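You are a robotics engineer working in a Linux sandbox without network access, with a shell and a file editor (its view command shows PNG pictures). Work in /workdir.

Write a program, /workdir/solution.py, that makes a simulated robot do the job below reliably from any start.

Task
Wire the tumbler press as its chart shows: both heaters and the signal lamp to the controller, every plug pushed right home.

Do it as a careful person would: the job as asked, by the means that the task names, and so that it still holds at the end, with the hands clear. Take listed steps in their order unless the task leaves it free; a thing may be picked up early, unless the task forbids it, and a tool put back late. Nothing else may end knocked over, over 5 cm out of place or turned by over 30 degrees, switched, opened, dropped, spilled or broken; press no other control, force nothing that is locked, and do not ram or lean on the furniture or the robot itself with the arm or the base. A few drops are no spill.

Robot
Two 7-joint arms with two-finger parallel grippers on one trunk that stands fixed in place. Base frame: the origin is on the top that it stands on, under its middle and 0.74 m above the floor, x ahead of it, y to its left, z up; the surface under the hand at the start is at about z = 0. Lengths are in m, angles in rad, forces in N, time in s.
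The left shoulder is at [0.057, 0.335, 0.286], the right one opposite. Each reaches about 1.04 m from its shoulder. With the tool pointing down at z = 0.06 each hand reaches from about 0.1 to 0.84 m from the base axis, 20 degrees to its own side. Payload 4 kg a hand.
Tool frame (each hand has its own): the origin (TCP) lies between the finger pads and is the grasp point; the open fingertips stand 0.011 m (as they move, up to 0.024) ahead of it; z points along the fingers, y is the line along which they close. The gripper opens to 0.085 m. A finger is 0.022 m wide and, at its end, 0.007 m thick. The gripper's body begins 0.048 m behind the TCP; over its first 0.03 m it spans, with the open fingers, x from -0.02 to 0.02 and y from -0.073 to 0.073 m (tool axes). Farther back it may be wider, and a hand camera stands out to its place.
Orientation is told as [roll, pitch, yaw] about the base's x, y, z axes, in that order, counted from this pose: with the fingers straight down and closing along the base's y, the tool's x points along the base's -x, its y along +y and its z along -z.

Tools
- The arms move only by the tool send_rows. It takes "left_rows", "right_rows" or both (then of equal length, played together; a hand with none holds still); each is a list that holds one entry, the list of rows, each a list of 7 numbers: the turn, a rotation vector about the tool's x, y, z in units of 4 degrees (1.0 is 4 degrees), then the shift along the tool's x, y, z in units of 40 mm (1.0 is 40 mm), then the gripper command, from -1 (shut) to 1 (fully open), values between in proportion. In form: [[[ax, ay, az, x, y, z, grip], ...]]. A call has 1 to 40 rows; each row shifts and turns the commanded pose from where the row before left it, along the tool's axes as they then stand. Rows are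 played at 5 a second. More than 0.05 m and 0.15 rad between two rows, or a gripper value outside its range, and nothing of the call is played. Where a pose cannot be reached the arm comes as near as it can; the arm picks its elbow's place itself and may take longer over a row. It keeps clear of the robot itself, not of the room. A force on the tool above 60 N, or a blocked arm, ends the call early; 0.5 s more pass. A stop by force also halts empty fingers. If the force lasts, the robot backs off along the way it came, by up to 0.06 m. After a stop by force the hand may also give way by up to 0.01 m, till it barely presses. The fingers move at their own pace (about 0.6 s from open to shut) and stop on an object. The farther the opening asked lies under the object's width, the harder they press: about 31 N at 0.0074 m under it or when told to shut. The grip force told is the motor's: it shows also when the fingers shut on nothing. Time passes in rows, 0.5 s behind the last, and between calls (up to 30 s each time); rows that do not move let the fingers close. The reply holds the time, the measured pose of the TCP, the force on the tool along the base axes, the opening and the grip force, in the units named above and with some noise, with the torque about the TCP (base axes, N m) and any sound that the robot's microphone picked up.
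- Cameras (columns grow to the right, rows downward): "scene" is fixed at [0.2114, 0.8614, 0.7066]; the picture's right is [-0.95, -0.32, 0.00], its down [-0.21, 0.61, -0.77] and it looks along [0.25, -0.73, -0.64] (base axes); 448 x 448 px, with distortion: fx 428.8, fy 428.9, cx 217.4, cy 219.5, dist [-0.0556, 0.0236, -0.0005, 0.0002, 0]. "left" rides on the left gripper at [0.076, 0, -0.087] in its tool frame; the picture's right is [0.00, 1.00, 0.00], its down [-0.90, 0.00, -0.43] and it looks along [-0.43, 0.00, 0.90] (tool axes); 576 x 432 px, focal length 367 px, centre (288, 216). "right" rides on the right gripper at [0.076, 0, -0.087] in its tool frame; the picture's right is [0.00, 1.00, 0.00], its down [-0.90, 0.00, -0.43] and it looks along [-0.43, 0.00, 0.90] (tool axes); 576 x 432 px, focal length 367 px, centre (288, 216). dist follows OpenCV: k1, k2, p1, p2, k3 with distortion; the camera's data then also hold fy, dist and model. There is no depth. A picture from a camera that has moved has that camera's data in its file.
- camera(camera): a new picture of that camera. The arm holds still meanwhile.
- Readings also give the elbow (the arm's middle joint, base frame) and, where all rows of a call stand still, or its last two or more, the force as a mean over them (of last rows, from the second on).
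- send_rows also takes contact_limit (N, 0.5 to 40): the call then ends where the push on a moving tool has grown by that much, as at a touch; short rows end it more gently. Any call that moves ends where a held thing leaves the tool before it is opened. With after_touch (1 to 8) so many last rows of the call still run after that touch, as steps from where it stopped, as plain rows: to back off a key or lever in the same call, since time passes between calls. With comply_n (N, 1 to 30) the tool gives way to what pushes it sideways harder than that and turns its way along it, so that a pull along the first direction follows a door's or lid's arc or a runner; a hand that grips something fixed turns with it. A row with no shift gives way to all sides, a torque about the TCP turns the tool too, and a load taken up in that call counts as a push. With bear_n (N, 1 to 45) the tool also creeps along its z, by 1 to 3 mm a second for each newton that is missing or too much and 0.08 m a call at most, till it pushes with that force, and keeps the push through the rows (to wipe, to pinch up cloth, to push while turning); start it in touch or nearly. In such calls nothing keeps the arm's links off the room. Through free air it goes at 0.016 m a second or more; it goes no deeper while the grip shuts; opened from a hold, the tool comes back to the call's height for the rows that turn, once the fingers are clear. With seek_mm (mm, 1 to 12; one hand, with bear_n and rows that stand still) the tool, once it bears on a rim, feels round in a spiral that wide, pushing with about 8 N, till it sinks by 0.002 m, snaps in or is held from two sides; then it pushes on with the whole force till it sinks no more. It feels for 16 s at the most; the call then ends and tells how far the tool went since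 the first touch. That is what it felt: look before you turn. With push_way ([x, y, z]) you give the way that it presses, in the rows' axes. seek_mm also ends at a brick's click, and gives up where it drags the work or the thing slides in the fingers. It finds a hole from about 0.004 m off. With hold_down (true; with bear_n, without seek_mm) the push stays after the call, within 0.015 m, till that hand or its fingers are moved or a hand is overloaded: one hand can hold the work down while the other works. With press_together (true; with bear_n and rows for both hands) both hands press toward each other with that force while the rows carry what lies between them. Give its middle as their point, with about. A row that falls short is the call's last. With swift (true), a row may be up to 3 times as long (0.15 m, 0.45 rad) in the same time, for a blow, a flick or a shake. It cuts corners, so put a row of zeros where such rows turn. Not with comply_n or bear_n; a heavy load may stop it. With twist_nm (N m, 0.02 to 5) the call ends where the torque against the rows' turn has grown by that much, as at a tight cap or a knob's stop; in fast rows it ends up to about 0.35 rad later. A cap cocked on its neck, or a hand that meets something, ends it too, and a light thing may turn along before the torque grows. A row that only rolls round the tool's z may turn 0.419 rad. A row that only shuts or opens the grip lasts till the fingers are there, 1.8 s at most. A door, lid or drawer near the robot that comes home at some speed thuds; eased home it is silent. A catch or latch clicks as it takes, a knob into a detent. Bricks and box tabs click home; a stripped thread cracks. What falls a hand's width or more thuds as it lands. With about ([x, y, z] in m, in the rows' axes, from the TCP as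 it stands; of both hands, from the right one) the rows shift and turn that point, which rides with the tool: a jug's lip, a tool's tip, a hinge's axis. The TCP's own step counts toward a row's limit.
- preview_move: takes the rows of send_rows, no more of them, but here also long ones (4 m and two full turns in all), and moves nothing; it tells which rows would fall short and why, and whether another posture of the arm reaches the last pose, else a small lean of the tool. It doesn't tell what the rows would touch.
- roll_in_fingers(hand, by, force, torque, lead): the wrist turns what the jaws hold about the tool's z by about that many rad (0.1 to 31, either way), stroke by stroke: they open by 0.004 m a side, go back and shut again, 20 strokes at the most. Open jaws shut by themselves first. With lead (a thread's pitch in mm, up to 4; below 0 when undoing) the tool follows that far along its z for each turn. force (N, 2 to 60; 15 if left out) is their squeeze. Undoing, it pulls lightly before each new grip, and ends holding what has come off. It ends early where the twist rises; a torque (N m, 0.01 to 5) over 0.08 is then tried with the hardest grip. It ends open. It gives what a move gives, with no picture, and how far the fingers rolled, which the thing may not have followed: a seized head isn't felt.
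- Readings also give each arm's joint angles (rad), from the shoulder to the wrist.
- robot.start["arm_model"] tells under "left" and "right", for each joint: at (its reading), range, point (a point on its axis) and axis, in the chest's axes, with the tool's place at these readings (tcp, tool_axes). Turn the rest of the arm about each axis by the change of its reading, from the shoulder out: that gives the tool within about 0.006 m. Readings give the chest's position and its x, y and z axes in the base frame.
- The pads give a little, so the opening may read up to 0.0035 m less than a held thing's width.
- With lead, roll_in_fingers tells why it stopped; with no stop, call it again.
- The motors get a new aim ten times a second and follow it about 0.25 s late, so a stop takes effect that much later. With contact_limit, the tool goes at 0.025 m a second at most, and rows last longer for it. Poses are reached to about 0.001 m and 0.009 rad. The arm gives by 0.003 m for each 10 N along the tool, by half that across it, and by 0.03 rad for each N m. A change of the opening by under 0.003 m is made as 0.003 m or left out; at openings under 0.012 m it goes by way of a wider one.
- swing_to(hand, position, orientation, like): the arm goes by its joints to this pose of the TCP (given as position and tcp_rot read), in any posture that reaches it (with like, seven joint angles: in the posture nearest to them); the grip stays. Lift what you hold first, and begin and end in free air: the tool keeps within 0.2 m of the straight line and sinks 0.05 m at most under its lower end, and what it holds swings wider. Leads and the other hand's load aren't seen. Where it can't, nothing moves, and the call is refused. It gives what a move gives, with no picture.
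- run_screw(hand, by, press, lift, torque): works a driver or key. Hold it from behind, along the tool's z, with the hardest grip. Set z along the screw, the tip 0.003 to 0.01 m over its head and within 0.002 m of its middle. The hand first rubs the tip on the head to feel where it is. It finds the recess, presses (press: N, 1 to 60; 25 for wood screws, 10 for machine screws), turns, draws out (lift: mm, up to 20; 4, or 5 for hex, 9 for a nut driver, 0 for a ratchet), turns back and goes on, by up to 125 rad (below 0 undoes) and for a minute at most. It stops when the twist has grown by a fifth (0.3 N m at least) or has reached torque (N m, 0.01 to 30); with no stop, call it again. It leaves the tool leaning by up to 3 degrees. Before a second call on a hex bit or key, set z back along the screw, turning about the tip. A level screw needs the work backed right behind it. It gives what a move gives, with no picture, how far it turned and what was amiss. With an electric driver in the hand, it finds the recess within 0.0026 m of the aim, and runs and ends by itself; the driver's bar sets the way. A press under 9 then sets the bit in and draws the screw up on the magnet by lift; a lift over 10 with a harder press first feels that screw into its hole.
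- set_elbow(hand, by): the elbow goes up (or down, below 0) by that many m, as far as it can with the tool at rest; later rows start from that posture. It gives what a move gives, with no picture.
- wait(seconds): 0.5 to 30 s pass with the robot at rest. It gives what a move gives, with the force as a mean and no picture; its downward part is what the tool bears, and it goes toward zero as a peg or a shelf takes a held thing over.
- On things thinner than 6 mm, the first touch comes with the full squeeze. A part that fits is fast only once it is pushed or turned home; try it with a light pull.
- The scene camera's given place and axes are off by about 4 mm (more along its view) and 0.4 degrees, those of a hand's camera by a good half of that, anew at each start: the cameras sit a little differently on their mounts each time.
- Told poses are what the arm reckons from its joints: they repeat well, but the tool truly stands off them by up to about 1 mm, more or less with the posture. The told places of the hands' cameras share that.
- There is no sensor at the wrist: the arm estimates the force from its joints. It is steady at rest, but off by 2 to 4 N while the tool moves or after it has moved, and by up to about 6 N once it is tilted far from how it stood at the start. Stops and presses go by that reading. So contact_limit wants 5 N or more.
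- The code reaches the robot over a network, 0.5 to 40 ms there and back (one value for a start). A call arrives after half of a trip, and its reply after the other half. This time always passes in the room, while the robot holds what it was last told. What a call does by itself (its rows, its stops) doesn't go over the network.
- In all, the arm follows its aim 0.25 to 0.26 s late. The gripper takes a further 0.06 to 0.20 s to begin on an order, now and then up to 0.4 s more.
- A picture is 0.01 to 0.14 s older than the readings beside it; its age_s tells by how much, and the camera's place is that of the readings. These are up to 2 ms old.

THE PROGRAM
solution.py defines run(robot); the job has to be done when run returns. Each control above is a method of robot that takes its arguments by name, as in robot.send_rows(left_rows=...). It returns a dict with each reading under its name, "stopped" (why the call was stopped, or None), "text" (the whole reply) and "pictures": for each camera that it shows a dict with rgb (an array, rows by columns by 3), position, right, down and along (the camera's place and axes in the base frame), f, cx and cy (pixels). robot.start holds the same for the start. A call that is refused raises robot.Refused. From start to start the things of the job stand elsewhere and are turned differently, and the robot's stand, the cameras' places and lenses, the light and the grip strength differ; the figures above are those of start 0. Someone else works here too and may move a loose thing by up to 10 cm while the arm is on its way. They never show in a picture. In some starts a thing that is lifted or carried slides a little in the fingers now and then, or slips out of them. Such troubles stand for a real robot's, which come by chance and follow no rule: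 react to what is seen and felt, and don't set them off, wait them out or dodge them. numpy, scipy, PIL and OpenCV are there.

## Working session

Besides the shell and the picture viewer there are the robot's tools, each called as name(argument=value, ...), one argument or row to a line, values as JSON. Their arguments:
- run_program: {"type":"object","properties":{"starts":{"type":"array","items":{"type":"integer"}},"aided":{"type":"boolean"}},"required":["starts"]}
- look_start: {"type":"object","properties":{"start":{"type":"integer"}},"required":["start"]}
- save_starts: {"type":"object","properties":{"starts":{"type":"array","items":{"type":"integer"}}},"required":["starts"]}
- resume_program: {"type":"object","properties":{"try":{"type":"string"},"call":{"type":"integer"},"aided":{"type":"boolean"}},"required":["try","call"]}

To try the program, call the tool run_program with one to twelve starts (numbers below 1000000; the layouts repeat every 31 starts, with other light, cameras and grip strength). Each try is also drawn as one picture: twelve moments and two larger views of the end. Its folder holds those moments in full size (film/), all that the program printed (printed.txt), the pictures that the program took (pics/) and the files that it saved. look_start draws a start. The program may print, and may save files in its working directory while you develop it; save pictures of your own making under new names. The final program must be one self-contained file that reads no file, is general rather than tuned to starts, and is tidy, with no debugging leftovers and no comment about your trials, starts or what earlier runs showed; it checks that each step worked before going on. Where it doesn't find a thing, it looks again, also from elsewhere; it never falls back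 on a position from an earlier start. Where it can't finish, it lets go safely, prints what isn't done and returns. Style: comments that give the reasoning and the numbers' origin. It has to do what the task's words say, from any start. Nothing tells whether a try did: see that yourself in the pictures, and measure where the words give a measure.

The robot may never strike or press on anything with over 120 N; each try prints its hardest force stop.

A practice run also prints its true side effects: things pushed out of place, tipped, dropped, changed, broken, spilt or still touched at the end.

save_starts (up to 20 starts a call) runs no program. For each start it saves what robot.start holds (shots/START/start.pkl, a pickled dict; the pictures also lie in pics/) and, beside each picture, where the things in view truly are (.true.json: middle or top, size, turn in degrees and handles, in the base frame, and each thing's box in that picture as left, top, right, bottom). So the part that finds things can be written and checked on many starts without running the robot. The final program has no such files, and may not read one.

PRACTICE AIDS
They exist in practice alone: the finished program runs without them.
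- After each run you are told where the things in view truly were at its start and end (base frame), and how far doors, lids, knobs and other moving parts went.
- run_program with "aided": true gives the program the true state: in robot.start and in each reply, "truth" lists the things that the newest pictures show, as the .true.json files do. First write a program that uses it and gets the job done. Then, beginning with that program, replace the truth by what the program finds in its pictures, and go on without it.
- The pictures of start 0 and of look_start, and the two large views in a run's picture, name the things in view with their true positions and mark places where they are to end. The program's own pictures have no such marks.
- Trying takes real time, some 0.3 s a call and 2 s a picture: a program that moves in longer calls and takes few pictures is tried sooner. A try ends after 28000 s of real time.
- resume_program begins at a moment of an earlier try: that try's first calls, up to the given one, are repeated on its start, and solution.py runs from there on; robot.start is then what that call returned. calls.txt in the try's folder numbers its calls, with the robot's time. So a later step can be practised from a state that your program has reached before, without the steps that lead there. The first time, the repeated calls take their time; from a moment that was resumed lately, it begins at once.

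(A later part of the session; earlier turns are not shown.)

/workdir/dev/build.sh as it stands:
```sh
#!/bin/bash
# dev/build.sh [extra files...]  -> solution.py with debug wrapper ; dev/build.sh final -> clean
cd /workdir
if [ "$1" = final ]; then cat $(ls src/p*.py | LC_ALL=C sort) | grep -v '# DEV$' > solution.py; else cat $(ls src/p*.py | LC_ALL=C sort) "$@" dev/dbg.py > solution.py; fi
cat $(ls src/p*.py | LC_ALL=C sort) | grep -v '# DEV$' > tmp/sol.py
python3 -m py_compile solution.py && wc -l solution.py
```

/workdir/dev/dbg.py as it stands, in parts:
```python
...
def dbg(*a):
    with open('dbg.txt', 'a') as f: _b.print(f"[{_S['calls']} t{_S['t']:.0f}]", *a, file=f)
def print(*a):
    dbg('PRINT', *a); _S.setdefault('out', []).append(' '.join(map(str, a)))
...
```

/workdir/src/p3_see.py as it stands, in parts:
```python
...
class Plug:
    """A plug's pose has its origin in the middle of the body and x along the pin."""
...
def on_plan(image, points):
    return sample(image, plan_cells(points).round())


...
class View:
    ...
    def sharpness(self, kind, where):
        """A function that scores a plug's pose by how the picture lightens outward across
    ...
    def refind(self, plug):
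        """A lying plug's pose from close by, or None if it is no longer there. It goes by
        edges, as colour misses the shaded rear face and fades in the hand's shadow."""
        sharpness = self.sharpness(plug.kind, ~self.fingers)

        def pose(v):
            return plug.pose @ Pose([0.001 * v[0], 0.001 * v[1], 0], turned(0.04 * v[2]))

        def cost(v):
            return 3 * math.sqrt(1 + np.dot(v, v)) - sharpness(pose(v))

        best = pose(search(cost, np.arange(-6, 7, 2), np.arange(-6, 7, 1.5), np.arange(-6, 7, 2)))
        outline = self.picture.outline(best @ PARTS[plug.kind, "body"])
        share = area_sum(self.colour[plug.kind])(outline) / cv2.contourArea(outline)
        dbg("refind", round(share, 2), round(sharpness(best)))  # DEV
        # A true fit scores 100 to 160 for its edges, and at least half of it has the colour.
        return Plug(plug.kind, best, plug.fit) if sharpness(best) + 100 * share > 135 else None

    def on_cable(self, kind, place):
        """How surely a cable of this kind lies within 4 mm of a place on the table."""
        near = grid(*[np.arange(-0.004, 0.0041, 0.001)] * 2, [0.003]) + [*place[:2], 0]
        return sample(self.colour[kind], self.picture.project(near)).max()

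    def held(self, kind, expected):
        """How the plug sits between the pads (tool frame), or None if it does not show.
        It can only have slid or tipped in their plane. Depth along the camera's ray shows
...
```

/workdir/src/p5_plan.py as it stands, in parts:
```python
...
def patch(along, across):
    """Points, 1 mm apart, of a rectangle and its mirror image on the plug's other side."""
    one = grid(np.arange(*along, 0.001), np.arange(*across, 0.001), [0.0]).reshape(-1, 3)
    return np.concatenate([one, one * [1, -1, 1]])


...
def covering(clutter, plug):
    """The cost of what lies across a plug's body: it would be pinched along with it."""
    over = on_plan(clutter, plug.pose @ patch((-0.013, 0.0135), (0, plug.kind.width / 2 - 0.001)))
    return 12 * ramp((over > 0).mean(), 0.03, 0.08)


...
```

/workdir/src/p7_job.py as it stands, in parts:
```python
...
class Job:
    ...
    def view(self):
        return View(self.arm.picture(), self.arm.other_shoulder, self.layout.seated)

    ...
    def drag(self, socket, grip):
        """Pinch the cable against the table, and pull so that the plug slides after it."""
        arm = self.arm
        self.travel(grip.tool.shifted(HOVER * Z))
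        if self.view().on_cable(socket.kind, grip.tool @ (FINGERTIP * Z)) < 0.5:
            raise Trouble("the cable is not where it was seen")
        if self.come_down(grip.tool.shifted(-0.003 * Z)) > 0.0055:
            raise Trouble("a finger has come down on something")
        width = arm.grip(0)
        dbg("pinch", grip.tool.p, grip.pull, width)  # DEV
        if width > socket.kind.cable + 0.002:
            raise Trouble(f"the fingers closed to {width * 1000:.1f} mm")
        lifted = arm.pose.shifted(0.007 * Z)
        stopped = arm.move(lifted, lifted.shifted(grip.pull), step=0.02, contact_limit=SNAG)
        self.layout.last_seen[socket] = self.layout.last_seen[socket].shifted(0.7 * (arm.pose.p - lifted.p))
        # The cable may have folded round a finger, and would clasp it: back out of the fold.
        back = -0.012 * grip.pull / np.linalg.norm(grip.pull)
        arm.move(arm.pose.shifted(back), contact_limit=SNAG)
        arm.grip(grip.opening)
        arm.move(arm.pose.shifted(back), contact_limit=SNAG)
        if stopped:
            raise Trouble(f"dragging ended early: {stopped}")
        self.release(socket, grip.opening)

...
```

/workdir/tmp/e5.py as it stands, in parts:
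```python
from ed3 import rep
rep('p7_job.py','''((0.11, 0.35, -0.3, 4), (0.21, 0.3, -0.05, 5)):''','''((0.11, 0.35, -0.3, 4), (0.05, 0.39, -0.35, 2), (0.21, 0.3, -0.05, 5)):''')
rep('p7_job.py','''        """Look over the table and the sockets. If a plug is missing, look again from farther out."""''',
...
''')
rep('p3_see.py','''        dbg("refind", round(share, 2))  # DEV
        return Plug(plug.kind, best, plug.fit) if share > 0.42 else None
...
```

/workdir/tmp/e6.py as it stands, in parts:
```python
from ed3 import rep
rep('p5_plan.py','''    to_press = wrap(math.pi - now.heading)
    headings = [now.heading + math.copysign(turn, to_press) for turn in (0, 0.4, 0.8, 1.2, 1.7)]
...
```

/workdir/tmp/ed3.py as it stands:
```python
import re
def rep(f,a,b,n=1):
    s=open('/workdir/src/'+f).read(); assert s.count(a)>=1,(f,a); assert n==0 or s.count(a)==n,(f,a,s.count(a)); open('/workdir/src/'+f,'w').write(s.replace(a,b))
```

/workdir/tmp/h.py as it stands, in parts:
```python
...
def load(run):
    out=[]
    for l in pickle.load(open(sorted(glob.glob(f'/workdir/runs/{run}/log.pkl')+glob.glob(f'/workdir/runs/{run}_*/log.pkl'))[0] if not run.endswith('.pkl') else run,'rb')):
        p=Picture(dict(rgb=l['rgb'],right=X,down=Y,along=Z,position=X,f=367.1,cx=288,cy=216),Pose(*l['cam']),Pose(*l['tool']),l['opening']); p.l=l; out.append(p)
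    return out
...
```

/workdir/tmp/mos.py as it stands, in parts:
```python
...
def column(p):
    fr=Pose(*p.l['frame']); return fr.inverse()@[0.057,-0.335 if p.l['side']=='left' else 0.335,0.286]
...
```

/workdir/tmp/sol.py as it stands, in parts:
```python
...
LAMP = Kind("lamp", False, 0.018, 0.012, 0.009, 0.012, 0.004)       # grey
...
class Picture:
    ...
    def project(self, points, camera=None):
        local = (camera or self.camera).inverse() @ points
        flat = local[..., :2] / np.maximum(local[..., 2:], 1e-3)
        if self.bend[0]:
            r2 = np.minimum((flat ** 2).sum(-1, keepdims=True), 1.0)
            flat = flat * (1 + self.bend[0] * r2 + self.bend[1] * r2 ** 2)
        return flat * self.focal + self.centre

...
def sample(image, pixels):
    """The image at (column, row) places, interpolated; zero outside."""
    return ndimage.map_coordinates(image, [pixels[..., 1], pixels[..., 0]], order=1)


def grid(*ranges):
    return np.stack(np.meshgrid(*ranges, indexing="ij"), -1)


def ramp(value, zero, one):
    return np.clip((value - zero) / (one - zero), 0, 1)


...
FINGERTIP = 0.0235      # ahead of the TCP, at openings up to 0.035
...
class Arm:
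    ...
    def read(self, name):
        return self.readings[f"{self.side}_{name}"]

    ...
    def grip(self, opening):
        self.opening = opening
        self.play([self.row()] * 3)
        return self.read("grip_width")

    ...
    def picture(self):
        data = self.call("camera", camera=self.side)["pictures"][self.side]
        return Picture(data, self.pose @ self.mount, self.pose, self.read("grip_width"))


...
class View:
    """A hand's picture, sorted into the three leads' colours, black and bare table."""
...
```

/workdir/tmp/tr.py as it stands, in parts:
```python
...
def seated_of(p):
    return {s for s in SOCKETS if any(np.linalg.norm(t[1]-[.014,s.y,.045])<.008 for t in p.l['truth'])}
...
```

View /workdir/tmp/m46.png

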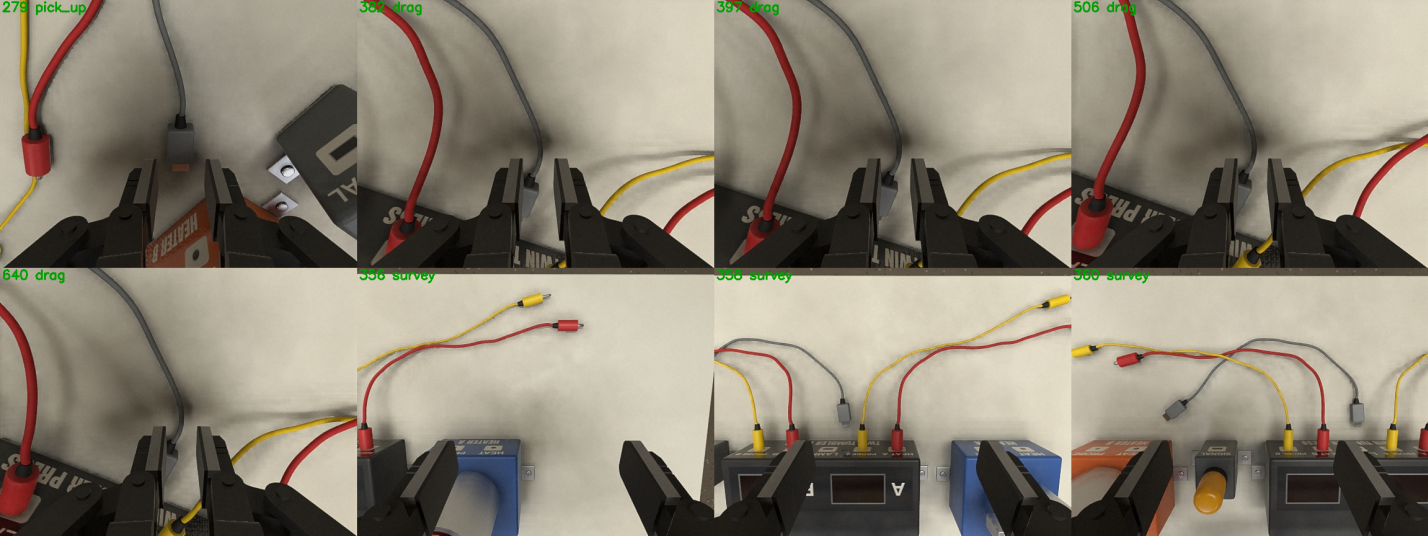

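View /workdir/tmp/m.png

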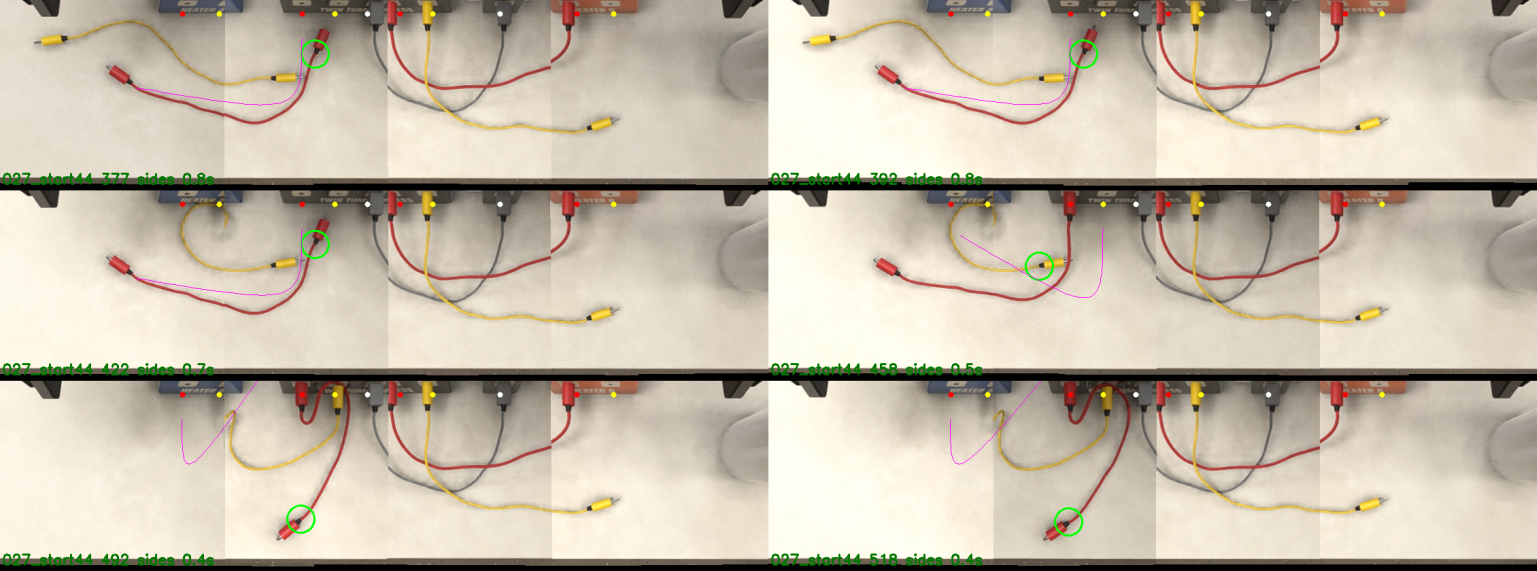

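```bash
cd /workdir; grep -h refind runs/02[67]*/dbg.txt | awk '{print $4*100+$5, $4, $5}' | sort -n | head -40 | tr '\n' '|'; echo; dev/d 027_start46 | grep -B2 "^\[279.*PRINT" | cut -c1-150; cd tmp; cat > oc.py <<'E'
from ch import *
import os
rng=np.random.default_rng(0); R=[]
for d in sorted(glob.glob('/workdir/runs/02[567]*')):
    txt=open(d+'/dbg.txt').read(); cs=[int(m.group(1)) for m in re.finditer(r'\[(\d+) t\d+\] ===== lp. cable',txt)]
    if not cs: continue
    P=load(os.path.basename(d))
    for c in cs:
        p=next((p for p in P if p.l['call']>c and p.l['name'][1]=='drag'),None)
        if p is None: continue
        v=View(p,column(p),seated_of(p)); place=p.tool@(FINGERTIP*Z); o=[]
        for off in (0,0.015,-0.015):
            near=grid(*[np.arange(-0.004,0.0041,0.001)]*2,[0.003])+[*(place+off*p.tool.R[:,1])[:2],0]; px=p.project(near)
            li=sample(v.rgb.mean(2),px); o+=[round(sample(v.colour[LAMP],px).max(),2),round(li.min()/li.max(),2)]
        R.append(o)
print(np.array(R).T)
E
python3 oc.py
```

```text
-7 0.0 -7|-2 0.0 -2|-1 -0.0 -1|0 -0.0 0|0 -0.0 0|0 0.0 0|0 0.0 0|2 0.0 2|9 0.0 9|19 0.03 16|29 0.18 11|31 0.05 26|68 0.39 29|123 0.49 74|124 0.49 75|129 0.64 65|139 0.78 61|163 0.82 81|165 0.75 90|166 0.78 88|167 0.75 92|170 0.74 96|170 0.81 89|171 0.78 93|171 0.89 82|174 0.8 94|176 0.41 135|176 0.76 100|177 0.73 104|179 0.72 107|180 0.73 107|182 0.72 110|182 0.78 104|182 0.8 102|184 0.52 132|186 0.71 115|187 0.8 107|189 0.69 120|189 0.77 112|191 0.77 114|
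[276 t595] ===== lp+ sides 1.0
[279 t602] refind 0.49 75
[279 t602] PRINT lamp SIGNAL: the plug is not where it was seen
[[1.   1.   1.   1.   1.   1.   1.   1.   1.   1.   1.   1.   1.   1.   1.   1.   1.   1.   1.   1.   0.05 0.01 1.   0.08 0.41 0.85 1.   0.79]
 [0.52 0.38 0.46 0.53 0.48 0.47 0.47 0.42 0.45 0.43 0.57 0.41 0.5  0.48 0.53 0.43 0.48 0.45 0.42 0.43 0.51 0.48 0.43 0.48 0.41 0.45 0.5  0.48]
 [0.   0.   0.   0.   0.   0.   0.   0.   0.   0.   0.   0.   0.   0.   0.   0.   0.   0.   0.   0.   0.   0.   0.   0.   0.   0.   0.   0.  ]
 [0.76 0.8  0.79 0.8  0.79 0.75 0.78 0.73 0.68 0.65 0.79 0.76 0.77 0.84 0.88 0.8  0.75 0.75 0.82 0.73 0.73 0.69 0.79 0.73 0.75 0.82 0.8  0.74]
 [0.   0.   0.   0.   0.   0.   0.   0.   0.   0.   0.   0.   0.   0.   0.   0.   0.   0.   0.   0.   0.   0.   0.   0.   0.   0.   0.   0.  ]
 [0.78 0.79 0.8  0.88 0.88 0.86 0.85 0.73 0.84 0.69 0.88 0.76 0.82 0.87 0.8  0.88 0.75 0.71 0.74 0.82 0.76 0.77 0.79 0.73 0.78 0.78 0.82 0.79]]
```

```bash
cd /workdir/tmp; cat > e7.py <<'E'
from ed3 import rep
rep('p3_see.py','''        # A true fit scores 100 to 160 for its edges, and at least half of it has the colour.
        return Plug(plug.kind, best, plug.fit) if sharpness(best) + 100 * share > 135 else None
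''','''        # Even in shadow a true fit scores 75 for its edges, and half of it has the colour.
        return Plug(plug.kind, best, plug.fit) if sharpness(best) + 100 * share > 115 else None
''')
rep('p3_see.py','''    def on_cable(self, kind, place):
        """How surely a cable of this kind lies within 4 mm of a place on the table."""
        near = grid(*[np.arange(-0.004, 0.0041, 0.001)] * 2, [0.003]) + [*place[:2], 0]
        return sample(self.colour[kind], self.picture.project(near)).max()
''','''    def on_cable(self, kind, place):
        """Whether a cable of this kind lies within 4 mm of a place on the table. In the
        hand's shadow a grey one loses its tint, but stays half as bright as the table."""
        near = self.picture.project(grid(*[np.arange(-0.004, 0.0041, 0.001)] * 2, [0.003]) + [*place[:2], 0])
        light = sample(self.rgb.mean(2), near)
        return light.min() < 0.62 * light.max() if kind is LAMP else sample(self.colour[kind], near).max() > 0.5
''')
rep('p7_job.py','''        if self.view().on_cable(socket.kind, grip.tool @ (FINGERTIP * Z)) < 0.5:''','''        if not self.view().on_cable(socket.kind, grip.tool @ (FINGERTIP * Z)):''')
rep('p5_plan.py','''    """The cost of what lies across a plug's body: it would be pinched along with it."""
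    over = on_plan(clutter, plug.pose @ patch((-0.013, 0.0135), (0, plug.kind.width / 2 - 0.001)))
    return 12 * ramp((over > 0).mean(), 0.03, 0.08)
''','''    """The cost of what lies across a plug. On the body it would be pinched along with it. A cable
    on the table most likely runs under the pin; a hanging one would be carried to the socket on it."""
    kind = plug.kind
    body = on_plan(clutter, plug.pose @ patch((-0.013, 0.0135), (0, kind.width / 2 - 0.001)))
    pin = on_plan(clutter, plug.pose @ patch((0.015, 0.015 + kind.pin), (0, kind.pin_width / 2 + 0.003)))
    return 12 * ramp((body > 0).mean(), 0.03, 0.08) + 2 * ((pin > 0).mean() > 0.15) + 9 * (pin.max() > 0.02)
''')
E
python3 e7.py; cd ..; dev/build.sh; cd tmp; python3 ch.py 027_start44:15:16 | cut -c1-200; cd ..; sed -n 1,150p src/p2_press.py
```

```text
1773 solution.py
027_start44:15:16 options hA+S0/6.7 pB+S0/8.5 hA-S0/14.2 pA+S0/21.2
027_start44:15:16 options pB+S0/8.5 pA+C5/9.0 hA-S0/13.3 pA+S11/15.3 pA+E26/30.3


# ---------------------------------------------------------------------------
# Finding the press, and the camera's true mount
# ---------------------------------------------------------------------------

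def rough_press(pictures):
    """The press frame to about 0.02 m, from the blue and the orange heater base, or None.

    Each place on the table is scored by how much of a heater-sized ring round it
    shows that colour, summed over the pictures. The best pair of places that lie
    the heaters' distance apart wins, which rules out other blue or orange things.
    """
    places = grid(np.arange(-0.1, 1.0, 0.01), np.arange(-0.7, 0.7, 0.01), [0.0])[:, :, 0]
    ring = [[0.05 * math.cos(a), 0.05 * math.sin(a), z]
            for a in np.arange(12) * math.pi / 6 for z in (0.02, 0.045, 0.07)]
    votes = np.zeros((2, *places.shape[:2]))
    for picture in pictures:
        pixels = picture.project(places[:, :, None] + ring)
        hsv = cv2.cvtColor(picture.rgb, cv2.COLOR_RGB2HSV)
        votes[0] += sample(cv2.inRange(hsv, (103, 85, 30), (122, 255, 255)) / 255, pixels).mean(-1)
        votes[1] += sample(cv2.inRange(hsv, (5, 160, 70), (13, 255, 255)) / 255, pixels).mean(-1)
    blue, orange = ndimage.gaussian_filter(votes, (0, 1, 1)).reshape(2, -1)
    best_blue, best_orange = np.argsort(-blue)[:1500], np.argsort(-orange)[:1500]
    a, b = places.reshape(-1, 3)[best_blue], places.reshape(-1, 3)[best_orange]
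    apart = np.linalg.norm(a[:, None] - b, axis=-1)
    score = np.sqrt(blue[best_blue, None] * orange[best_orange])
    score *= np.exp(-((apart - 0.585) / 0.08) ** 2)
    i, j = np.unravel_index(score.argmax(), score.shape)
    if score[i, j] < 0.2:
        return None
    row = b[j] - a[i]
    axes = turned(math.atan2(-row[0], row[1]))
    # The origin lies 0.25 along the row from heater A's middle, and 0.058 in front of it.
    return Pose(a[i] + row * 0.25 / 0.585 + axes[:, 0] * 0.058, axes)


def finger_edges(opening):
    """Points on the outline of the fully open fingertips, as the hand's camera sees it,
    each with a second point along its edge and one inside the finger (tool frame)."""
    inner, outer = opening / 2, opening / 2 + 0.0067
    edges = (((0.011, inner + 0.002, 0.0082), (0.011, inner + 0.006, 0.0082), 4),
             ((0.007, inner, 0.0111), (-0.006, inner, 0.0111), 8),
             ((-0.0105, inner, 0.003), (-0.0105, inner, -0.018), 12),
             ((0.011, outer, 0.0065), (0.011, outer, 0.001), 5))
    one = np.array([[point, point + 0.1 * np.subtract(b, a), (0, inner + 0.004, 0)]
                    for a, b, count in edges for point in np.linspace(a, b, count)])
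    return np.concatenate([one, one * [1, -1, 1]]).transpose(1, 0, 2)


def see_fingers(picture):
    """Where the dark fingers' outline lies against the table: points, pixels, normals."""
    light = cv2.GaussianBlur(picture.rgb.max(2).astype(np.float32), (0, 0), 0.7)
    edges = finger_edges(picture.opening)
    on, along, inside = picture.project(edges, NOMINAL_MOUNT)
    normals = (along - on)[:, ::-1] * [1, -1]
    normals *= np.sign(((on - inside) * normals).sum(1, keepdims=True))
    normals /= np.linalg.norm(normals, axis=1, keepdims=True)
    # The mount is off by some millimetres: first the best shift, then each edge by itself.
    shifts = grid(*[np.arange(-0.009, 0.0091, 0.0006)] * 3).reshape(-1, 1, 3)
    tries = picture.project(edges[0] + shifts, NOMINAL_MOUNT)
    contrast = sample(light, tries + 2 * normals) - sample(light, tries - 2 * normals)
    on = tries[contrast.mean(1).argmax()]
    steps = np.arange(-4, 4.01, 0.25)
    profile = sample(light, on[:, None] + steps[:, None] * normals[:, None])
    slope = np.maximum(np.diff(profile), 0) ** 2 + 1e-9
    offset = slope @ (steps[1:] + steps[:-1]) / 2 / slope.sum(1)
    clear = profile[:, -4:].mean(1) > 1.5 * profile[:, :4].mean(1) + 10
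    return edges[0][clear], (on + offset[:, None] * normals)[clear], normals[clear]


FACE_PIXEL = 0.0005


def plate_pattern(kind):
    """A socket from the front: a pale plate of 25 by 20 mm with the dark hole for the pin."""
    y, z = np.meshgrid(np.arange(-128, 129) * FACE_PIXEL / 4, np.arange(-104, 105) * FACE_PIXEL / 4)
    plate = np.hypot(np.maximum(abs(y) - 0.0095, 0), np.maximum(abs(z) - 0.007, 0)) < 0.003
    if kind.round:
        hole = np.hypot(y, z) < kind.pin_width / 2 + 0.0008
    else:
        hole = (abs(y) < 0.0067) & (abs(z) < 0.0033)
    return cv2.GaussianBlur(np.float32(plate & ~hole), (0, 0), 4)[::4, ::4]


def plate_match(picture, camera, kind, y, half_width, half_height):
    """How well a socket plate fits at places round (y, SOCKET_Z) on the press's front."""
    rows, columns = (round(half / FACE_PIXEL) for half in (half_height + 0.013, half_width + 0.016))
    places = grid(np.arange(-rows, rows + 1), np.arange(-columns, columns + 1)) * FACE_PIXEL
    pixels = picture.project(places @ [Z, Y] + [0, y, SOCKET_Z], camera)
    front = sample(picture.rgb.min(2).astype(np.float32), pixels)
    return np.nan_to_num(cv2.matchTemplate(front, plate_pattern(kind), cv2.TM_CCOEFF_NORMED))


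def line_up_sockets(pictures):
    """The shift and turn of the frame that puts the whole row of sockets on plates."""
    tries = grid(np.arange(-0.04, 0.041, 0.002), np.arange(-0.04, 0.041, 0.002),
                 np.arange(-0.12, 0.121, 0.007)).reshape(-1, 3)
    row = np.array([socket.y for socket in SOCKETS])
    x = tries[:, :1] - row * np.sin(tries[:, 2:])
    y = tries[:, 1:2] + row * np.cos(tries[:, 2:])
    score = 0
    for picture in pictures:
        fit = plate_match(picture, picture.camera, HEAT, 0.045, 0.385, 0.047)
        fit = cv2.dilate(np.maximum(fit - 0.4, 0), np.ones((7, 7)))
        eye = picture.camera.p
        t = eye[0] / (eye[0] - x)      # where the ray to each socket meets the plane x = 0
        met = np.stack([eye[1] + t * (y - eye[1]) - 0.045, (1 - t) * (eye[2] - SOCKET_Z)], -1)
        score = score + sample(fit, met / FACE_PIXEL + np.array(fit.shape[::-1]) // 2).sum(1)
    best = tries[score.argmax()]
    return Pose([best[0], best[1], 0], turned(best[2]))


def see_socket(picture, camera, socket):
    """The pixel of a socket's middle, if it shows above the fingers; else None."""
    column, row = picture.project([0, socket.y, SOCKET_Z], camera)
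    if not (25 < column < 551 and 20 < row < 262):
        return None
    fit = plate_match(picture, camera, socket.kind, socket.y, 0.006, 0.006)
    i, j = np.unravel_index(fit.argmax(), fit.shape)
    if fit[i, j] < 0.7 or not (0 < i < len(fit) - 1 and 0 < j < len(fit) - 1):
        return None
    dz, dy = ((k + (a - c) / (2 * (a - 2 * b + c)) - len(fit) // 2) * FACE_PIXEL
              for k, (a, b, c) in ((i, fit[i - 1:i + 2, j]), (j, fit[i, j - 1:j + 2])))
    return picture.project([0, socket.y + dy, SOCKET_Z + dz], camera)


# Views of the sockets: the camera's place, its turn from facing the press, its lean.
SOCKET_VIEWS = (((0.18, -0.08, 0.2), 0.55, 0.45), ((0.16, -0.17, 0.2), 0.1, 0.35),
                ((0.19, 0.02, 0.2), 0.0, 0.45), ((0.18, 0.17, 0.2), -0.5, 0.45),
                ((0.16, 0.28, 0.2), -0.1, 0.35))


def measure_press(arm):
    """Refine arm.frame and arm.mount together; True if the fit is sound.

    The told mount is off by more than a socket forgives. The fingers' outline ties
    the camera to the tool, and the sockets seen from five places tie it to the press.
    """
    arm.go(arm.viewpoint((0.19, 0.03, 0.25), math.pi, -0.35))
    close_up = arm.picture()
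    points, pixels, normals = see_fingers(close_up)
    if len(points) < 25:
        return False

    def mount(v):
        return NOMINAL_MOUNT @ Pose(v[:3], Rotation.from_rotvec(v[3:6]).as_matrix())

    def mount_misfit(v):
        outline = ((close_up.project(points, mount(v)) - pixels) * normals).sum(1)
```

```bash
cd /workdir && ls -la . src dev tmp | head -100 && cat dev/build.sh && wc -l src/*.py && cat src/p1_core.py
```

```text
.:
total 136
drwxr-xr-x 11 agent agent  4096 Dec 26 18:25 .
drwxr-xr-x 22 root  root   4096 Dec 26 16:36 ..
drwxr-xr-x  2 agent agent  4096 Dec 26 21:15 __pycache__
drwxr-xr-x  2 agent agent  4096 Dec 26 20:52 dev
drwxr-xr-x  2 agent agent  4096 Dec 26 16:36 pics
drwxr-xr-x 97 agent agent  4096 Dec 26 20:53 runs
drwxr-xr-x 33 agent agent  4096 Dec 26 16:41 shots
-rw-r--r--  1 agent agent 89449 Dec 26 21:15 solution.py
drwxr-xr-x  2 agent agent  4096 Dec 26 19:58 src
drwxr-xr-x  2 agent agent  4096 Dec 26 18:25 src_v1
drwxr-xr-x  3 agent agent  4096 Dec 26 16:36 start0
drwxr-xr-x  2 agent agent  4096 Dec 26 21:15 tmp

dev:
total 100
drwxr-xr-x  2 agent agent 4096 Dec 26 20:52 .
drwxr-xr-x 11 agent agent 4096 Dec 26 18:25 ..
-rw-r--r--  1 agent agent 3093 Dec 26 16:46 base.py
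-rwxr-xr-x  1 agent agent  415 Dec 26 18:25 build.sh
-rwxr-xr-x  1 agent agent  163 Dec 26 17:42 d
-rw-r--r--  1 agent agent 3668 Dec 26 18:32 dbg.py
-rw-r--r--  1 agent agent  855 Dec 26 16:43 e1.py
-rw-r--r--  1 agent agent 1155 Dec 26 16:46 e2.py
-rw-r--r--  1 agent agent 1105 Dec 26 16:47 e3.py
-rw-r--r--  1 agent agent 2912 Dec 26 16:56 e4.py
-rw-r--r--  1 agent agent 1654 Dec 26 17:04 e5.py
-rw-r--r--  1 agent agent 1066 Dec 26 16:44 geo.py
-rw-r--r--  1 agent agent  397 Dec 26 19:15 mkx.py
-rw-r--r--  1 agent agent  741 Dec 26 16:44 mont.py
-rwxr-xr-x  1 agent agent 1051 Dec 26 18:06 s
-rw-r--r--  1 agent agent  326 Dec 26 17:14 x1.py
-rw-r--r--  1 agent agent 2566 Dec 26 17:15 x2.py
-rw-r--r--  1 agent agent  726 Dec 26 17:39 x3.py
-rw-r--r--  1 agent agent  430 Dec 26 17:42 x3h.py
-rw-r--r--  1 agent agent  430 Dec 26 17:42 x4.py
-rw-r--r--  1 agent agent  157 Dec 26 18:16 x5.py
-rw-r--r--  1 agent agent  491 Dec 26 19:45 xdata.py
-rw-r--r--  1 agent agent  680 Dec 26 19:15 xp.py
-rw-r--r--  1 agent agent  604 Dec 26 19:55 xs.py
-rw-r--r--  1 agent agent 2387 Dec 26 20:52 xsab.py

src:
total 112
drwxr-xr-x  2 agent agent  4096 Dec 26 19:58 .
drwxr-xr-x 11 agent agent  4096 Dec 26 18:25 ..
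-rw-r--r--  1 agent agent 13807 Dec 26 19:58 p1_core.py
-rw-r--r--  1 agent agent 10679 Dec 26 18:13 p2_press.py
-rw-r--r--  1 agent agent 13802 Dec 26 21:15 p3_see.py
-rw-r--r--  1 agent agent  4227 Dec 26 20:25 p4_cables.py
-rw-r--r--  1 agent agent 17243 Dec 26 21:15 p5_plan.py
-rw-r--r--  1 agent agent  9231 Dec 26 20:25 p6_job.py
-rw-r--r--  1 agent agent 16792 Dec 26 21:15 p7_job.py

tmp:
total 128448
drwxr-xr-x  2 agent agent      4096 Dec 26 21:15 .
drwxr-xr-x 11 agent agent      4096 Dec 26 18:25 ..
-rw-r--r--  1 agent agent     46656 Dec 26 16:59 cal.pkl
-rw-r--r--  1 agent agent      5785 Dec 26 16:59 cal.py
-rw-r--r--  1 agent agent      1197 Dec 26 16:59 cal2.py
-rw-r--r--  1 agent agent      1326 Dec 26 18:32 ch.py
-rw-r--r--  1 agent agent       863 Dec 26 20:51 chart.py
-rw-r--r--  1 agent agent       553 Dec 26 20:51 chart2.py
-rw-r--r--  1 agent agent       736 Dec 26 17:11 col.py
-rw-r--r--  1 agent agent       513 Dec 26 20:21 cov.py
-rw-r--r--  1 agent agent      1028 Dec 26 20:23 cov2.py
-rw-r--r--  1 agent agent      1253 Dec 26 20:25 cov3.py
-rw-r--r--  1 agent agent     16000 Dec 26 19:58 e.py
-rw-r--r--  1 agent agent      1180 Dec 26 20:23 e1.py
-rw-r--r--  1 agent agent      1783 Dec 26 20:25 e2.py
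-rw-r--r--  1 agent agent      4732 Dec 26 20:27 e3.py
-rw-r--r--  1 agent agent      1624 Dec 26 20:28 e4.py
-rw-r--r--  1 agent agent      1410 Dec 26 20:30 e5.py
-rw-r--r--  1 agent agent      1362 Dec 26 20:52 e6.py
-rw-r--r--  1 agent agent      2229 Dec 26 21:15 e7.py
-rw-r--r--  1 agent agent      1454 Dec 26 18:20 ed.py
-rw-r--r--  1 agent agent      2678 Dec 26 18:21 ed2.py
-rw-r--r--  1 agent agent       193 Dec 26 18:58 ed3.py
-rw-r--r--  1 agent agent       708 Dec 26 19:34 elb.py
-rw-r--r--  1 agent agent       458 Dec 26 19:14 endv.py
-rw-r--r--  1 agent agent      6733 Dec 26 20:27 frames.pkl
-rw-r--r--  1 agent agent       442 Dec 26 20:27 frames.py
-rw-r--r--  1 agent agent       949 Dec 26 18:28 gp.py
-rw-r--r--  1 agent agent      2073 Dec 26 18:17 h.py
-rw-r--r--  1 agent agent       923 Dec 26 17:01 hdr.py
-rw-r--r--  1 agent agent 110727545 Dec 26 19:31 hov.pkl
-rw-r--r--  1 agent agent      1396 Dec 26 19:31 hov.py
-rw-r--r--  1 agent agent      1351 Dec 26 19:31 hov2.py
-rw-r--r--  1 agent agent       760 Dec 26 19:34 hov3.py
-rw-r--r--  1 agent agent     51497 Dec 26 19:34 hovr.pkl
-rw-r--r--  1 agent agent    376124 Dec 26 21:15 m.png
-rw-r--r--  1 agent agent   1051360 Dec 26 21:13 m46.png
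-rw-r--r--  1 agent agent   1043700 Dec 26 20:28 m47.png
-rw-r--r--  1 agent agent       818 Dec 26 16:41 mont.py
-rw-r--r--  1 agent agent      1245 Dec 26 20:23 mos.py
-rw-r--r--  1 agent agent       912 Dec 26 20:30 ms.py
-rw-r--r--  1 agent agent       953 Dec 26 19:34 mv.py
#!/bin/bash
# dev/build.sh [extra files...]  -> solution.py with debug wrapper ; dev/build.sh final -> clean
cd /workdir
if [ "$1" = final ]; then cat $(ls src/p*.py | LC_ALL=C sort) | grep -v '# DEV$' > solution.py; else cat $(ls src/p*.py | LC_ALL=C sort) "$@" dev/dbg.py > solution.py; fi
cat $(ls src/p*.py | LC_ALL=C sort) | grep -v '# DEV$' > tmp/sol.py
python3 -m py_compile solution.py && wc -l solution.py
  348 src/p1_core.py
  209 src/p2_press.py
  258 src/p3_see.py
   74 src/p4_cables.py
  325 src/p5_plan.py
  156 src/p6_job.py
  341 src/p7_job.py
 1711 total
"""Wire the tumbler press: two heater leads, two probe leads and the lamp lead.

One arm does the work with its own camera; the other is parked aside. The program
finds the press, measures it and the camera's mount together, and then repeats:
survey the table, choose a plug, pick it up, check how it sits in the fingers and
push it home. It ends when a survey shows all ten plugs in their sockets.

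Lengths are in m, angles in rad, forces in N. Once the press is found, all places
are in the press frame: the origin lies on the table under the controller's LAMP
socket, x points out of the sockets, y runs from heater A to heater B, z is up.
"""
import itertools
import math
import re
from collections import Counter
from dataclasses import dataclass
from functools import lru_cache

import cv2
import numpy as np
from scipy import ndimage
from scipy.optimize import least_squares, linear_sum_assignment, minimize
from scipy.spatial.transform import Rotation

X, Y, Z = np.eye(3)


# ---------------------------------------------------------------------------
# The equipment. Its sizes were measured in calibrated hand-camera pictures.
# ---------------------------------------------------------------------------

@dataclass(frozen=True)
class Kind:
    """A sort of lead. Its plugs are round, or else flat and wider than high."""
    name: str
    round: bool
    width: float
    height: float
    pin: float
    pin_width: float
    cable: float


HEAT = Kind("heat", True, 0.0155, 0.0155, 0.010, 0.005, 0.005)      # red
PROBE = Kind("probe", True, 0.0125, 0.0125, 0.014, 0.003, 0.003)    # yellow
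LAMP = Kind("lamp", False, 0.018, 0.012, 0.009, 0.012, 0.004)       # grey
KINDS = (HEAT, PROBE, LAMP)
BODY, BOOT = 0.028, 0.008       # lengths of a plug's body and of the black boot behind it
CABLE_LENGTH = 0.335
SOCKET_Z = 0.045


@dataclass(frozen=True)
class Socket:
    """A socket, and the lead that the chart runs to it."""
    name: str
    kind: Kind
    lead: str
    y: float


SOCKETS = (
    Socket("heater A HEAT", HEAT, "heat A", -0.2724),
    Socket("heater A PROBE", PROBE, "probe A", -0.2183),
    Socket("controller HEAT A", HEAT, "heat A", -0.096),
    Socket("controller PROBE A", PROBE, "probe A", -0.048),
    Socket("controller LAMP", LAMP, "lamp", 0.0),
    Socket("controller HEAT B", HEAT, "heat B", 0.048),
    Socket("controller PROBE B", PROBE, "probe B", 0.096),
    Socket("lamp SIGNAL", LAMP, "lamp", 0.195),
    Socket("heater B HEAT", HEAT, "heat B", 0.3083),
    Socket("heater B PROBE", PROBE, "probe B", 0.3624),
)


def partner(socket):
    """The socket at the other end of the same lead."""
    return next(other for other in SOCKETS if other.lead == socket.lead and other is not socket)


# Boxes as lowest and highest corner: controller, heater bases, lamp base, the
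# heaters' levers and the chart. Upright cylinders as x, y, radius and top: the
# two heaters and the lamp's dome.
BOXES = np.array([
    [[-0.110, -0.125, 0], [0, 0.125, 0.080]],
    [[-0.120, -0.305, 0], [0, -0.185, 0.070]],
    [[-0.120, 0.275, 0], [0, 0.395, 0.070]],
    [[-0.052, 0.169, 0], [0, 0.221, 0.070]],
    [[-0.080, -0.205, 0], [-0.040, -0.175, 0.235]],
    [[-0.080, 0.375, 0], [-0.040, 0.405, 0.235]],
    [[-0.150, -0.190, 0], [-0.120, 0.190, 0.310]],
])
CYLINDERS = ((-0.062, -0.245, 0.040, 0.185), (-0.064, 0.335, 0.043, 0.185),
             (-0.026, 0.195, 0.016, 0.125))
TABLE_EDGE = 0.245


# ---------------------------------------------------------------------------
# Poses and pictures
# ---------------------------------------------------------------------------

class Pose:
    """A rigid placing: p is its origin and the columns of R are its axes."""

    def __init__(self, p=(0, 0, 0), R=np.eye(3)):
        self.p, self.R = np.array(p, float), R

    def __matmul__(self, other):
        if isinstance(other, Pose):
            return Pose(self @ other.p, self.R @ other.R)
        return np.asarray(other) @ self.R.T + self.p

    def inverse(self):
        return Pose(-self.p @ self.R, self.R.T)

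    def shifted(self, by):
        return Pose(self.p + by, self.R)

    def angle_to(self, other):
        return Rotation.from_matrix(self.R.T @ other.R).magnitude()

    @property
    def heading(self):
        return math.atan2(self.R[1, 0], self.R[0, 0])


FINGERS_DOWN = np.diag([-1.0, 1.0, -1.0])


def wrap(angle):
    return (angle + math.pi) % (2 * math.pi) - math.pi


def turned(yaw, lift=0.0, roll=0.0):
    """Axes whose x heads along yaw and is raised by lift, rolled about the heading."""
    return Rotation.from_euler("ZXY", [yaw, roll, -lift]).as_matrix()


def hand_axes(yaw, lean=0.0, roll=0.0):
    """Tool axes that face along yaw, the camera behind; lean tips the fingers forward."""
    return turned(yaw, lean, roll) @ FINGERS_DOWN


class Picture:
    """A picture with its camera's pose. A hand's picture knows the tool's pose too."""

    def __init__(self, data, camera=None, tool=None, opening=None):
        told = np.column_stack([data["right"], data["down"], data["along"]])
        self.camera = camera or Pose(data["position"], told)
        self.tool, self.opening = tool, opening
        self.rgb = np.asarray(data["rgb"])
        self.focal = np.array([data["f"], data.get("fy", data["f"])])
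        self.centre = np.array([data["cx"], data["cy"]])
        self.bend = data.get("dist", (0, 0))[:2]    # the tangential terms are negligible

    def project(self, points, camera=None):
        local = (camera or self.camera).inverse() @ points
        flat = local[..., :2] / np.maximum(local[..., 2:], 1e-3)
        if self.bend[0]:
            r2 = np.minimum((flat ** 2).sum(-1, keepdims=True), 1.0)
            flat = flat * (1 + self.bend[0] * r2 + self.bend[1] * r2 ** 2)
        return flat * self.focal + self.centre

    def rays(self):
        """The way that each pixel looks (the hands' lenses do not distort)."""
        pixels = grid(*map(np.arange, self.rgb.shape[:2]))[..., ::-1]
        flat = (pixels - self.centre) / self.focal
        return np.dstack([flat, np.ones(flat.shape[:2])]) @ self.camera.R.T

    def outline(self, points):
        """The outline of the convex body that the points span."""
        return cv2.convexHull(np.float32(self.project(points)))[:, 0]

    def covered(self, bodies, margin):
        """A mask of the pixels that convex bodies cover, widened by margin pixels."""
        mask = np.zeros(self.rgb.shape[:2], np.uint8)
        for points in bodies:
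            cv2.fillConvexPoly(mask, np.int32(np.clip(self.outline(points), -9999, 9999).round()), 1)
        return cv2.dilate(mask, np.ones((2 * margin + 1,) * 2)) > 0


def sample(image, pixels):
    """The image at (column, row) places, interpolated; zero outside."""
    return ndimage.map_coordinates(image, [pixels[..., 1], pixels[..., 0]], order=1)


def grid(*ranges):
    return np.stack(np.meshgrid(*ranges, indexing="ij"), -1)


def ramp(value, zero, one):
    return np.clip((value - zero) / (one - zero), 0, 1)


# ---------------------------------------------------------------------------
# The arm
# ---------------------------------------------------------------------------

FULLY_OPEN = 0.085
FINGERTIP = 0.0235      # ahead of the TCP, at openings up to 0.035
WRIST = np.array([0, 0, -0.31])
CAMERA_TILT = math.asin(0.4305)
NOMINAL_MOUNT = Pose([0.076, 0, -0.087], np.array([
    [0, -math.cos(CAMERA_TILT), -math.sin(CAMERA_TILT)],
    [1, 0, 0],
    [0, -math.sin(CAMERA_TILT), math.cos(CAMERA_TILT)]]))


def finger_sections(opening):
    """Cross sections (corners, tool frame) of the finger on the +y side, from its tip
    back over the pad and the linkage to the knuckle."""
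    tip = np.interp(opening, (0.035, 0.06, FULLY_OPEN), (FINGERTIP, 0.0195, 0.011))
    inner = opening / 2
    knuckle = np.interp(opening, (0, FULLY_OPEN), (0.0635, 0.0745))
    sections = ((tip, 0.011, inner + 0.0075), (tip - 0.018, 0.011, inner + 0.013),
                (tip - 0.048, 0.0135, inner + 0.033), (-0.07, 0.0195, knuckle),
                (-0.09, 0.0195, knuckle - 0.01))
    return np.array([[(x, y, z) for x in (-half, half) for y in (inner, outer)]
                     for z, half, outer in sections])


class Trouble(Exception):
    """A step did not work out; the message says how."""


class Arm:
    """One arm with its camera. It takes and gives poses in self.frame."""

    def __init__(self, robot, side, readings):
        self.robot, self.side, self.readings = robot, side, readings
        self.sign = 1 if side == "left" else -1
        self.frame = Pose()
        self.mount = NOMINAL_MOUNT
        self.opening = FULLY_OPEN
        self.snapped = False

    def call(self, control, **arguments):
        """Use one of the robot's controls, keep its readings, and note if a snap was heard."""
        try:
            reply = getattr(self.robot, control)(**arguments)
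        except self.robot.Refused as refusal:
            raise Trouble(f"the robot refused: {refusal}") from None
        self.readings.update(reply)
        self.snapped |= bool(re.search(r"\bsnap\b", reply["text"]))
        return reply

    def read(self, name):
        return self.readings[f"{self.side}_{name}"]

    @property
    def pose(self):
        axes = Rotation.from_euler("xyz", self.read("tcp_rot")).as_matrix() @ FINGERS_DOWN
        return self.frame.inverse() @ Pose(self.read("position"), axes)

    @property
    def force(self):
        return np.array(self.read("force")) @ self.frame.R

    @property
    def shoulder(self):
        return self.frame.inverse() @ [0.057, 0.335 * self.sign, 0.286]

    @property
    def other_shoulder(self):
        """It stands on a column that rises from the table near the end of the row."""
        return self.frame.inverse() @ [0.057, -0.335 * self.sign, 0.286]

    def angles(self, pose):
        """Yaw, lean and roll. The last joint is at mid-range when the hand faces back
        and outward by 135 degrees, so yaw is counted from there and never winds up."""
        yaw, roll, lift = Rotation.from_matrix(pose.R @ FINGERS_DOWN).as_euler("ZXY")
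        middle = self.sign * 0.75 * math.pi - self.frame.heading
        return np.array([middle + wrap(yaw - middle), -lift, roll])

    def between(self, start, way, step=0.04):
        """Poses along straight legs, at most step and 0.13 rad apart (a row's limit is 0.15)."""
        poses = []
        for goal in way:
            a, b = self.angles(start), self.angles(goal)
            count = math.ceil(max(np.linalg.norm(goal.p - start.p) / step,
                                  (abs(b - a)[0] + np.linalg.norm((b - a)[1:])) / 0.13, 1))
            for t in np.arange(1, count + 1) / count:
                poses.append(Pose(start.p + t * (goal.p - start.p), hand_axes(*a + t * (b - a))))
            start = goal
        return poses

    def row(self, step=Pose()):
        turn = Rotation.from_matrix(step.R).as_rotvec() / math.radians(4)
        return [float(v) for v in (*turn, *step.p / 0.04, 2 * self.opening / FULLY_OPEN - 1)]

    def rows(self, way, step=0.04):
        poses = [self.pose] + self.between(self.pose, way, step)
        return [self.row(a.inverse() @ b) for a, b in zip(poses, poses[1:])]

    def play(self, rows, **options):
        """Play rows; returns why they were stopped, or None."""
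        for first in range(0, len(rows), 40):
            reply = self.call("send_rows", **{f"{self.side}_rows": [rows[first:first + 40]]}, **options)
            if reply["stopped"] or "out of reach" in reply["text"]:
                return reply["stopped"] or "out of reach"
        return None

    def move(self, *way, step=0.04, **options):
        return self.play(self.rows(way, step), **options)

    def go(self, *way, step=0.04):
        """Move through free air. The last, still row lets the arm come to rest."""
        stopped = self.play(self.rows(way, step) + [self.row()])
        if stopped:
            raise Trouble(f"the arm was stopped: {stopped}")

    def swing(self, goal):
        """Go by the joints to a pose that faces the press, and arrive with the elbow up and
        all joints far from their ends. Rows alone may leave the shoulder turned right round."""
        wrist = (goal @ WRIST - self.shoulder) @ self.frame.R.T
        goal = self.frame @ goal
        self.call("swing_to", hand=self.side, position=goal.p.tolist(),
                  orientation=Rotation.from_matrix(goal.R @ FINGERS_DOWN).as_euler("xyz").tolist(),
                  like=[math.atan2(wrist[1], wrist[0]), 0.5, 0, 1.3, 0, 1.3, 0])

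    def lift_elbow(self):
        """Keep the upper arm off the chart, which it grazes with the elbow at z = 0.35."""
        height = self.read("elbow")[2]
        if height < 0.44:
            self.call("set_elbow", hand=self.side, by=0.47 - height)

    def settle(self, goal, within=0.0004):
        """Work off what the joints' friction has left of the way to goal."""
        for _ in range(4):
            if np.linalg.norm(self.pose.p - goal.p) < within and self.pose.angle_to(goal) < 0.012:
                return
            self.go(goal)
        if np.linalg.norm(self.pose.p - goal.p) > 0.002 or self.pose.angle_to(goal) > 0.03:
            raise Trouble("the arm cannot reach the pose")

    def grip(self, opening):
        self.opening = opening
        self.play([self.row()] * 3)
        return self.read("grip_width")

    def viewpoint(self, place, yaw, lean):
        """The tool pose that puts the camera at place."""
        axes = hand_axes(yaw, lean)
        return Pose(np.array(place) - axes @ self.mount.p, axes)

    def picture(self):
        data = self.call("camera", camera=self.side)["pictures"][self.side]
        return Picture(data, self.pose @ self.mount, self.pose, self.read("grip_width"))
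```

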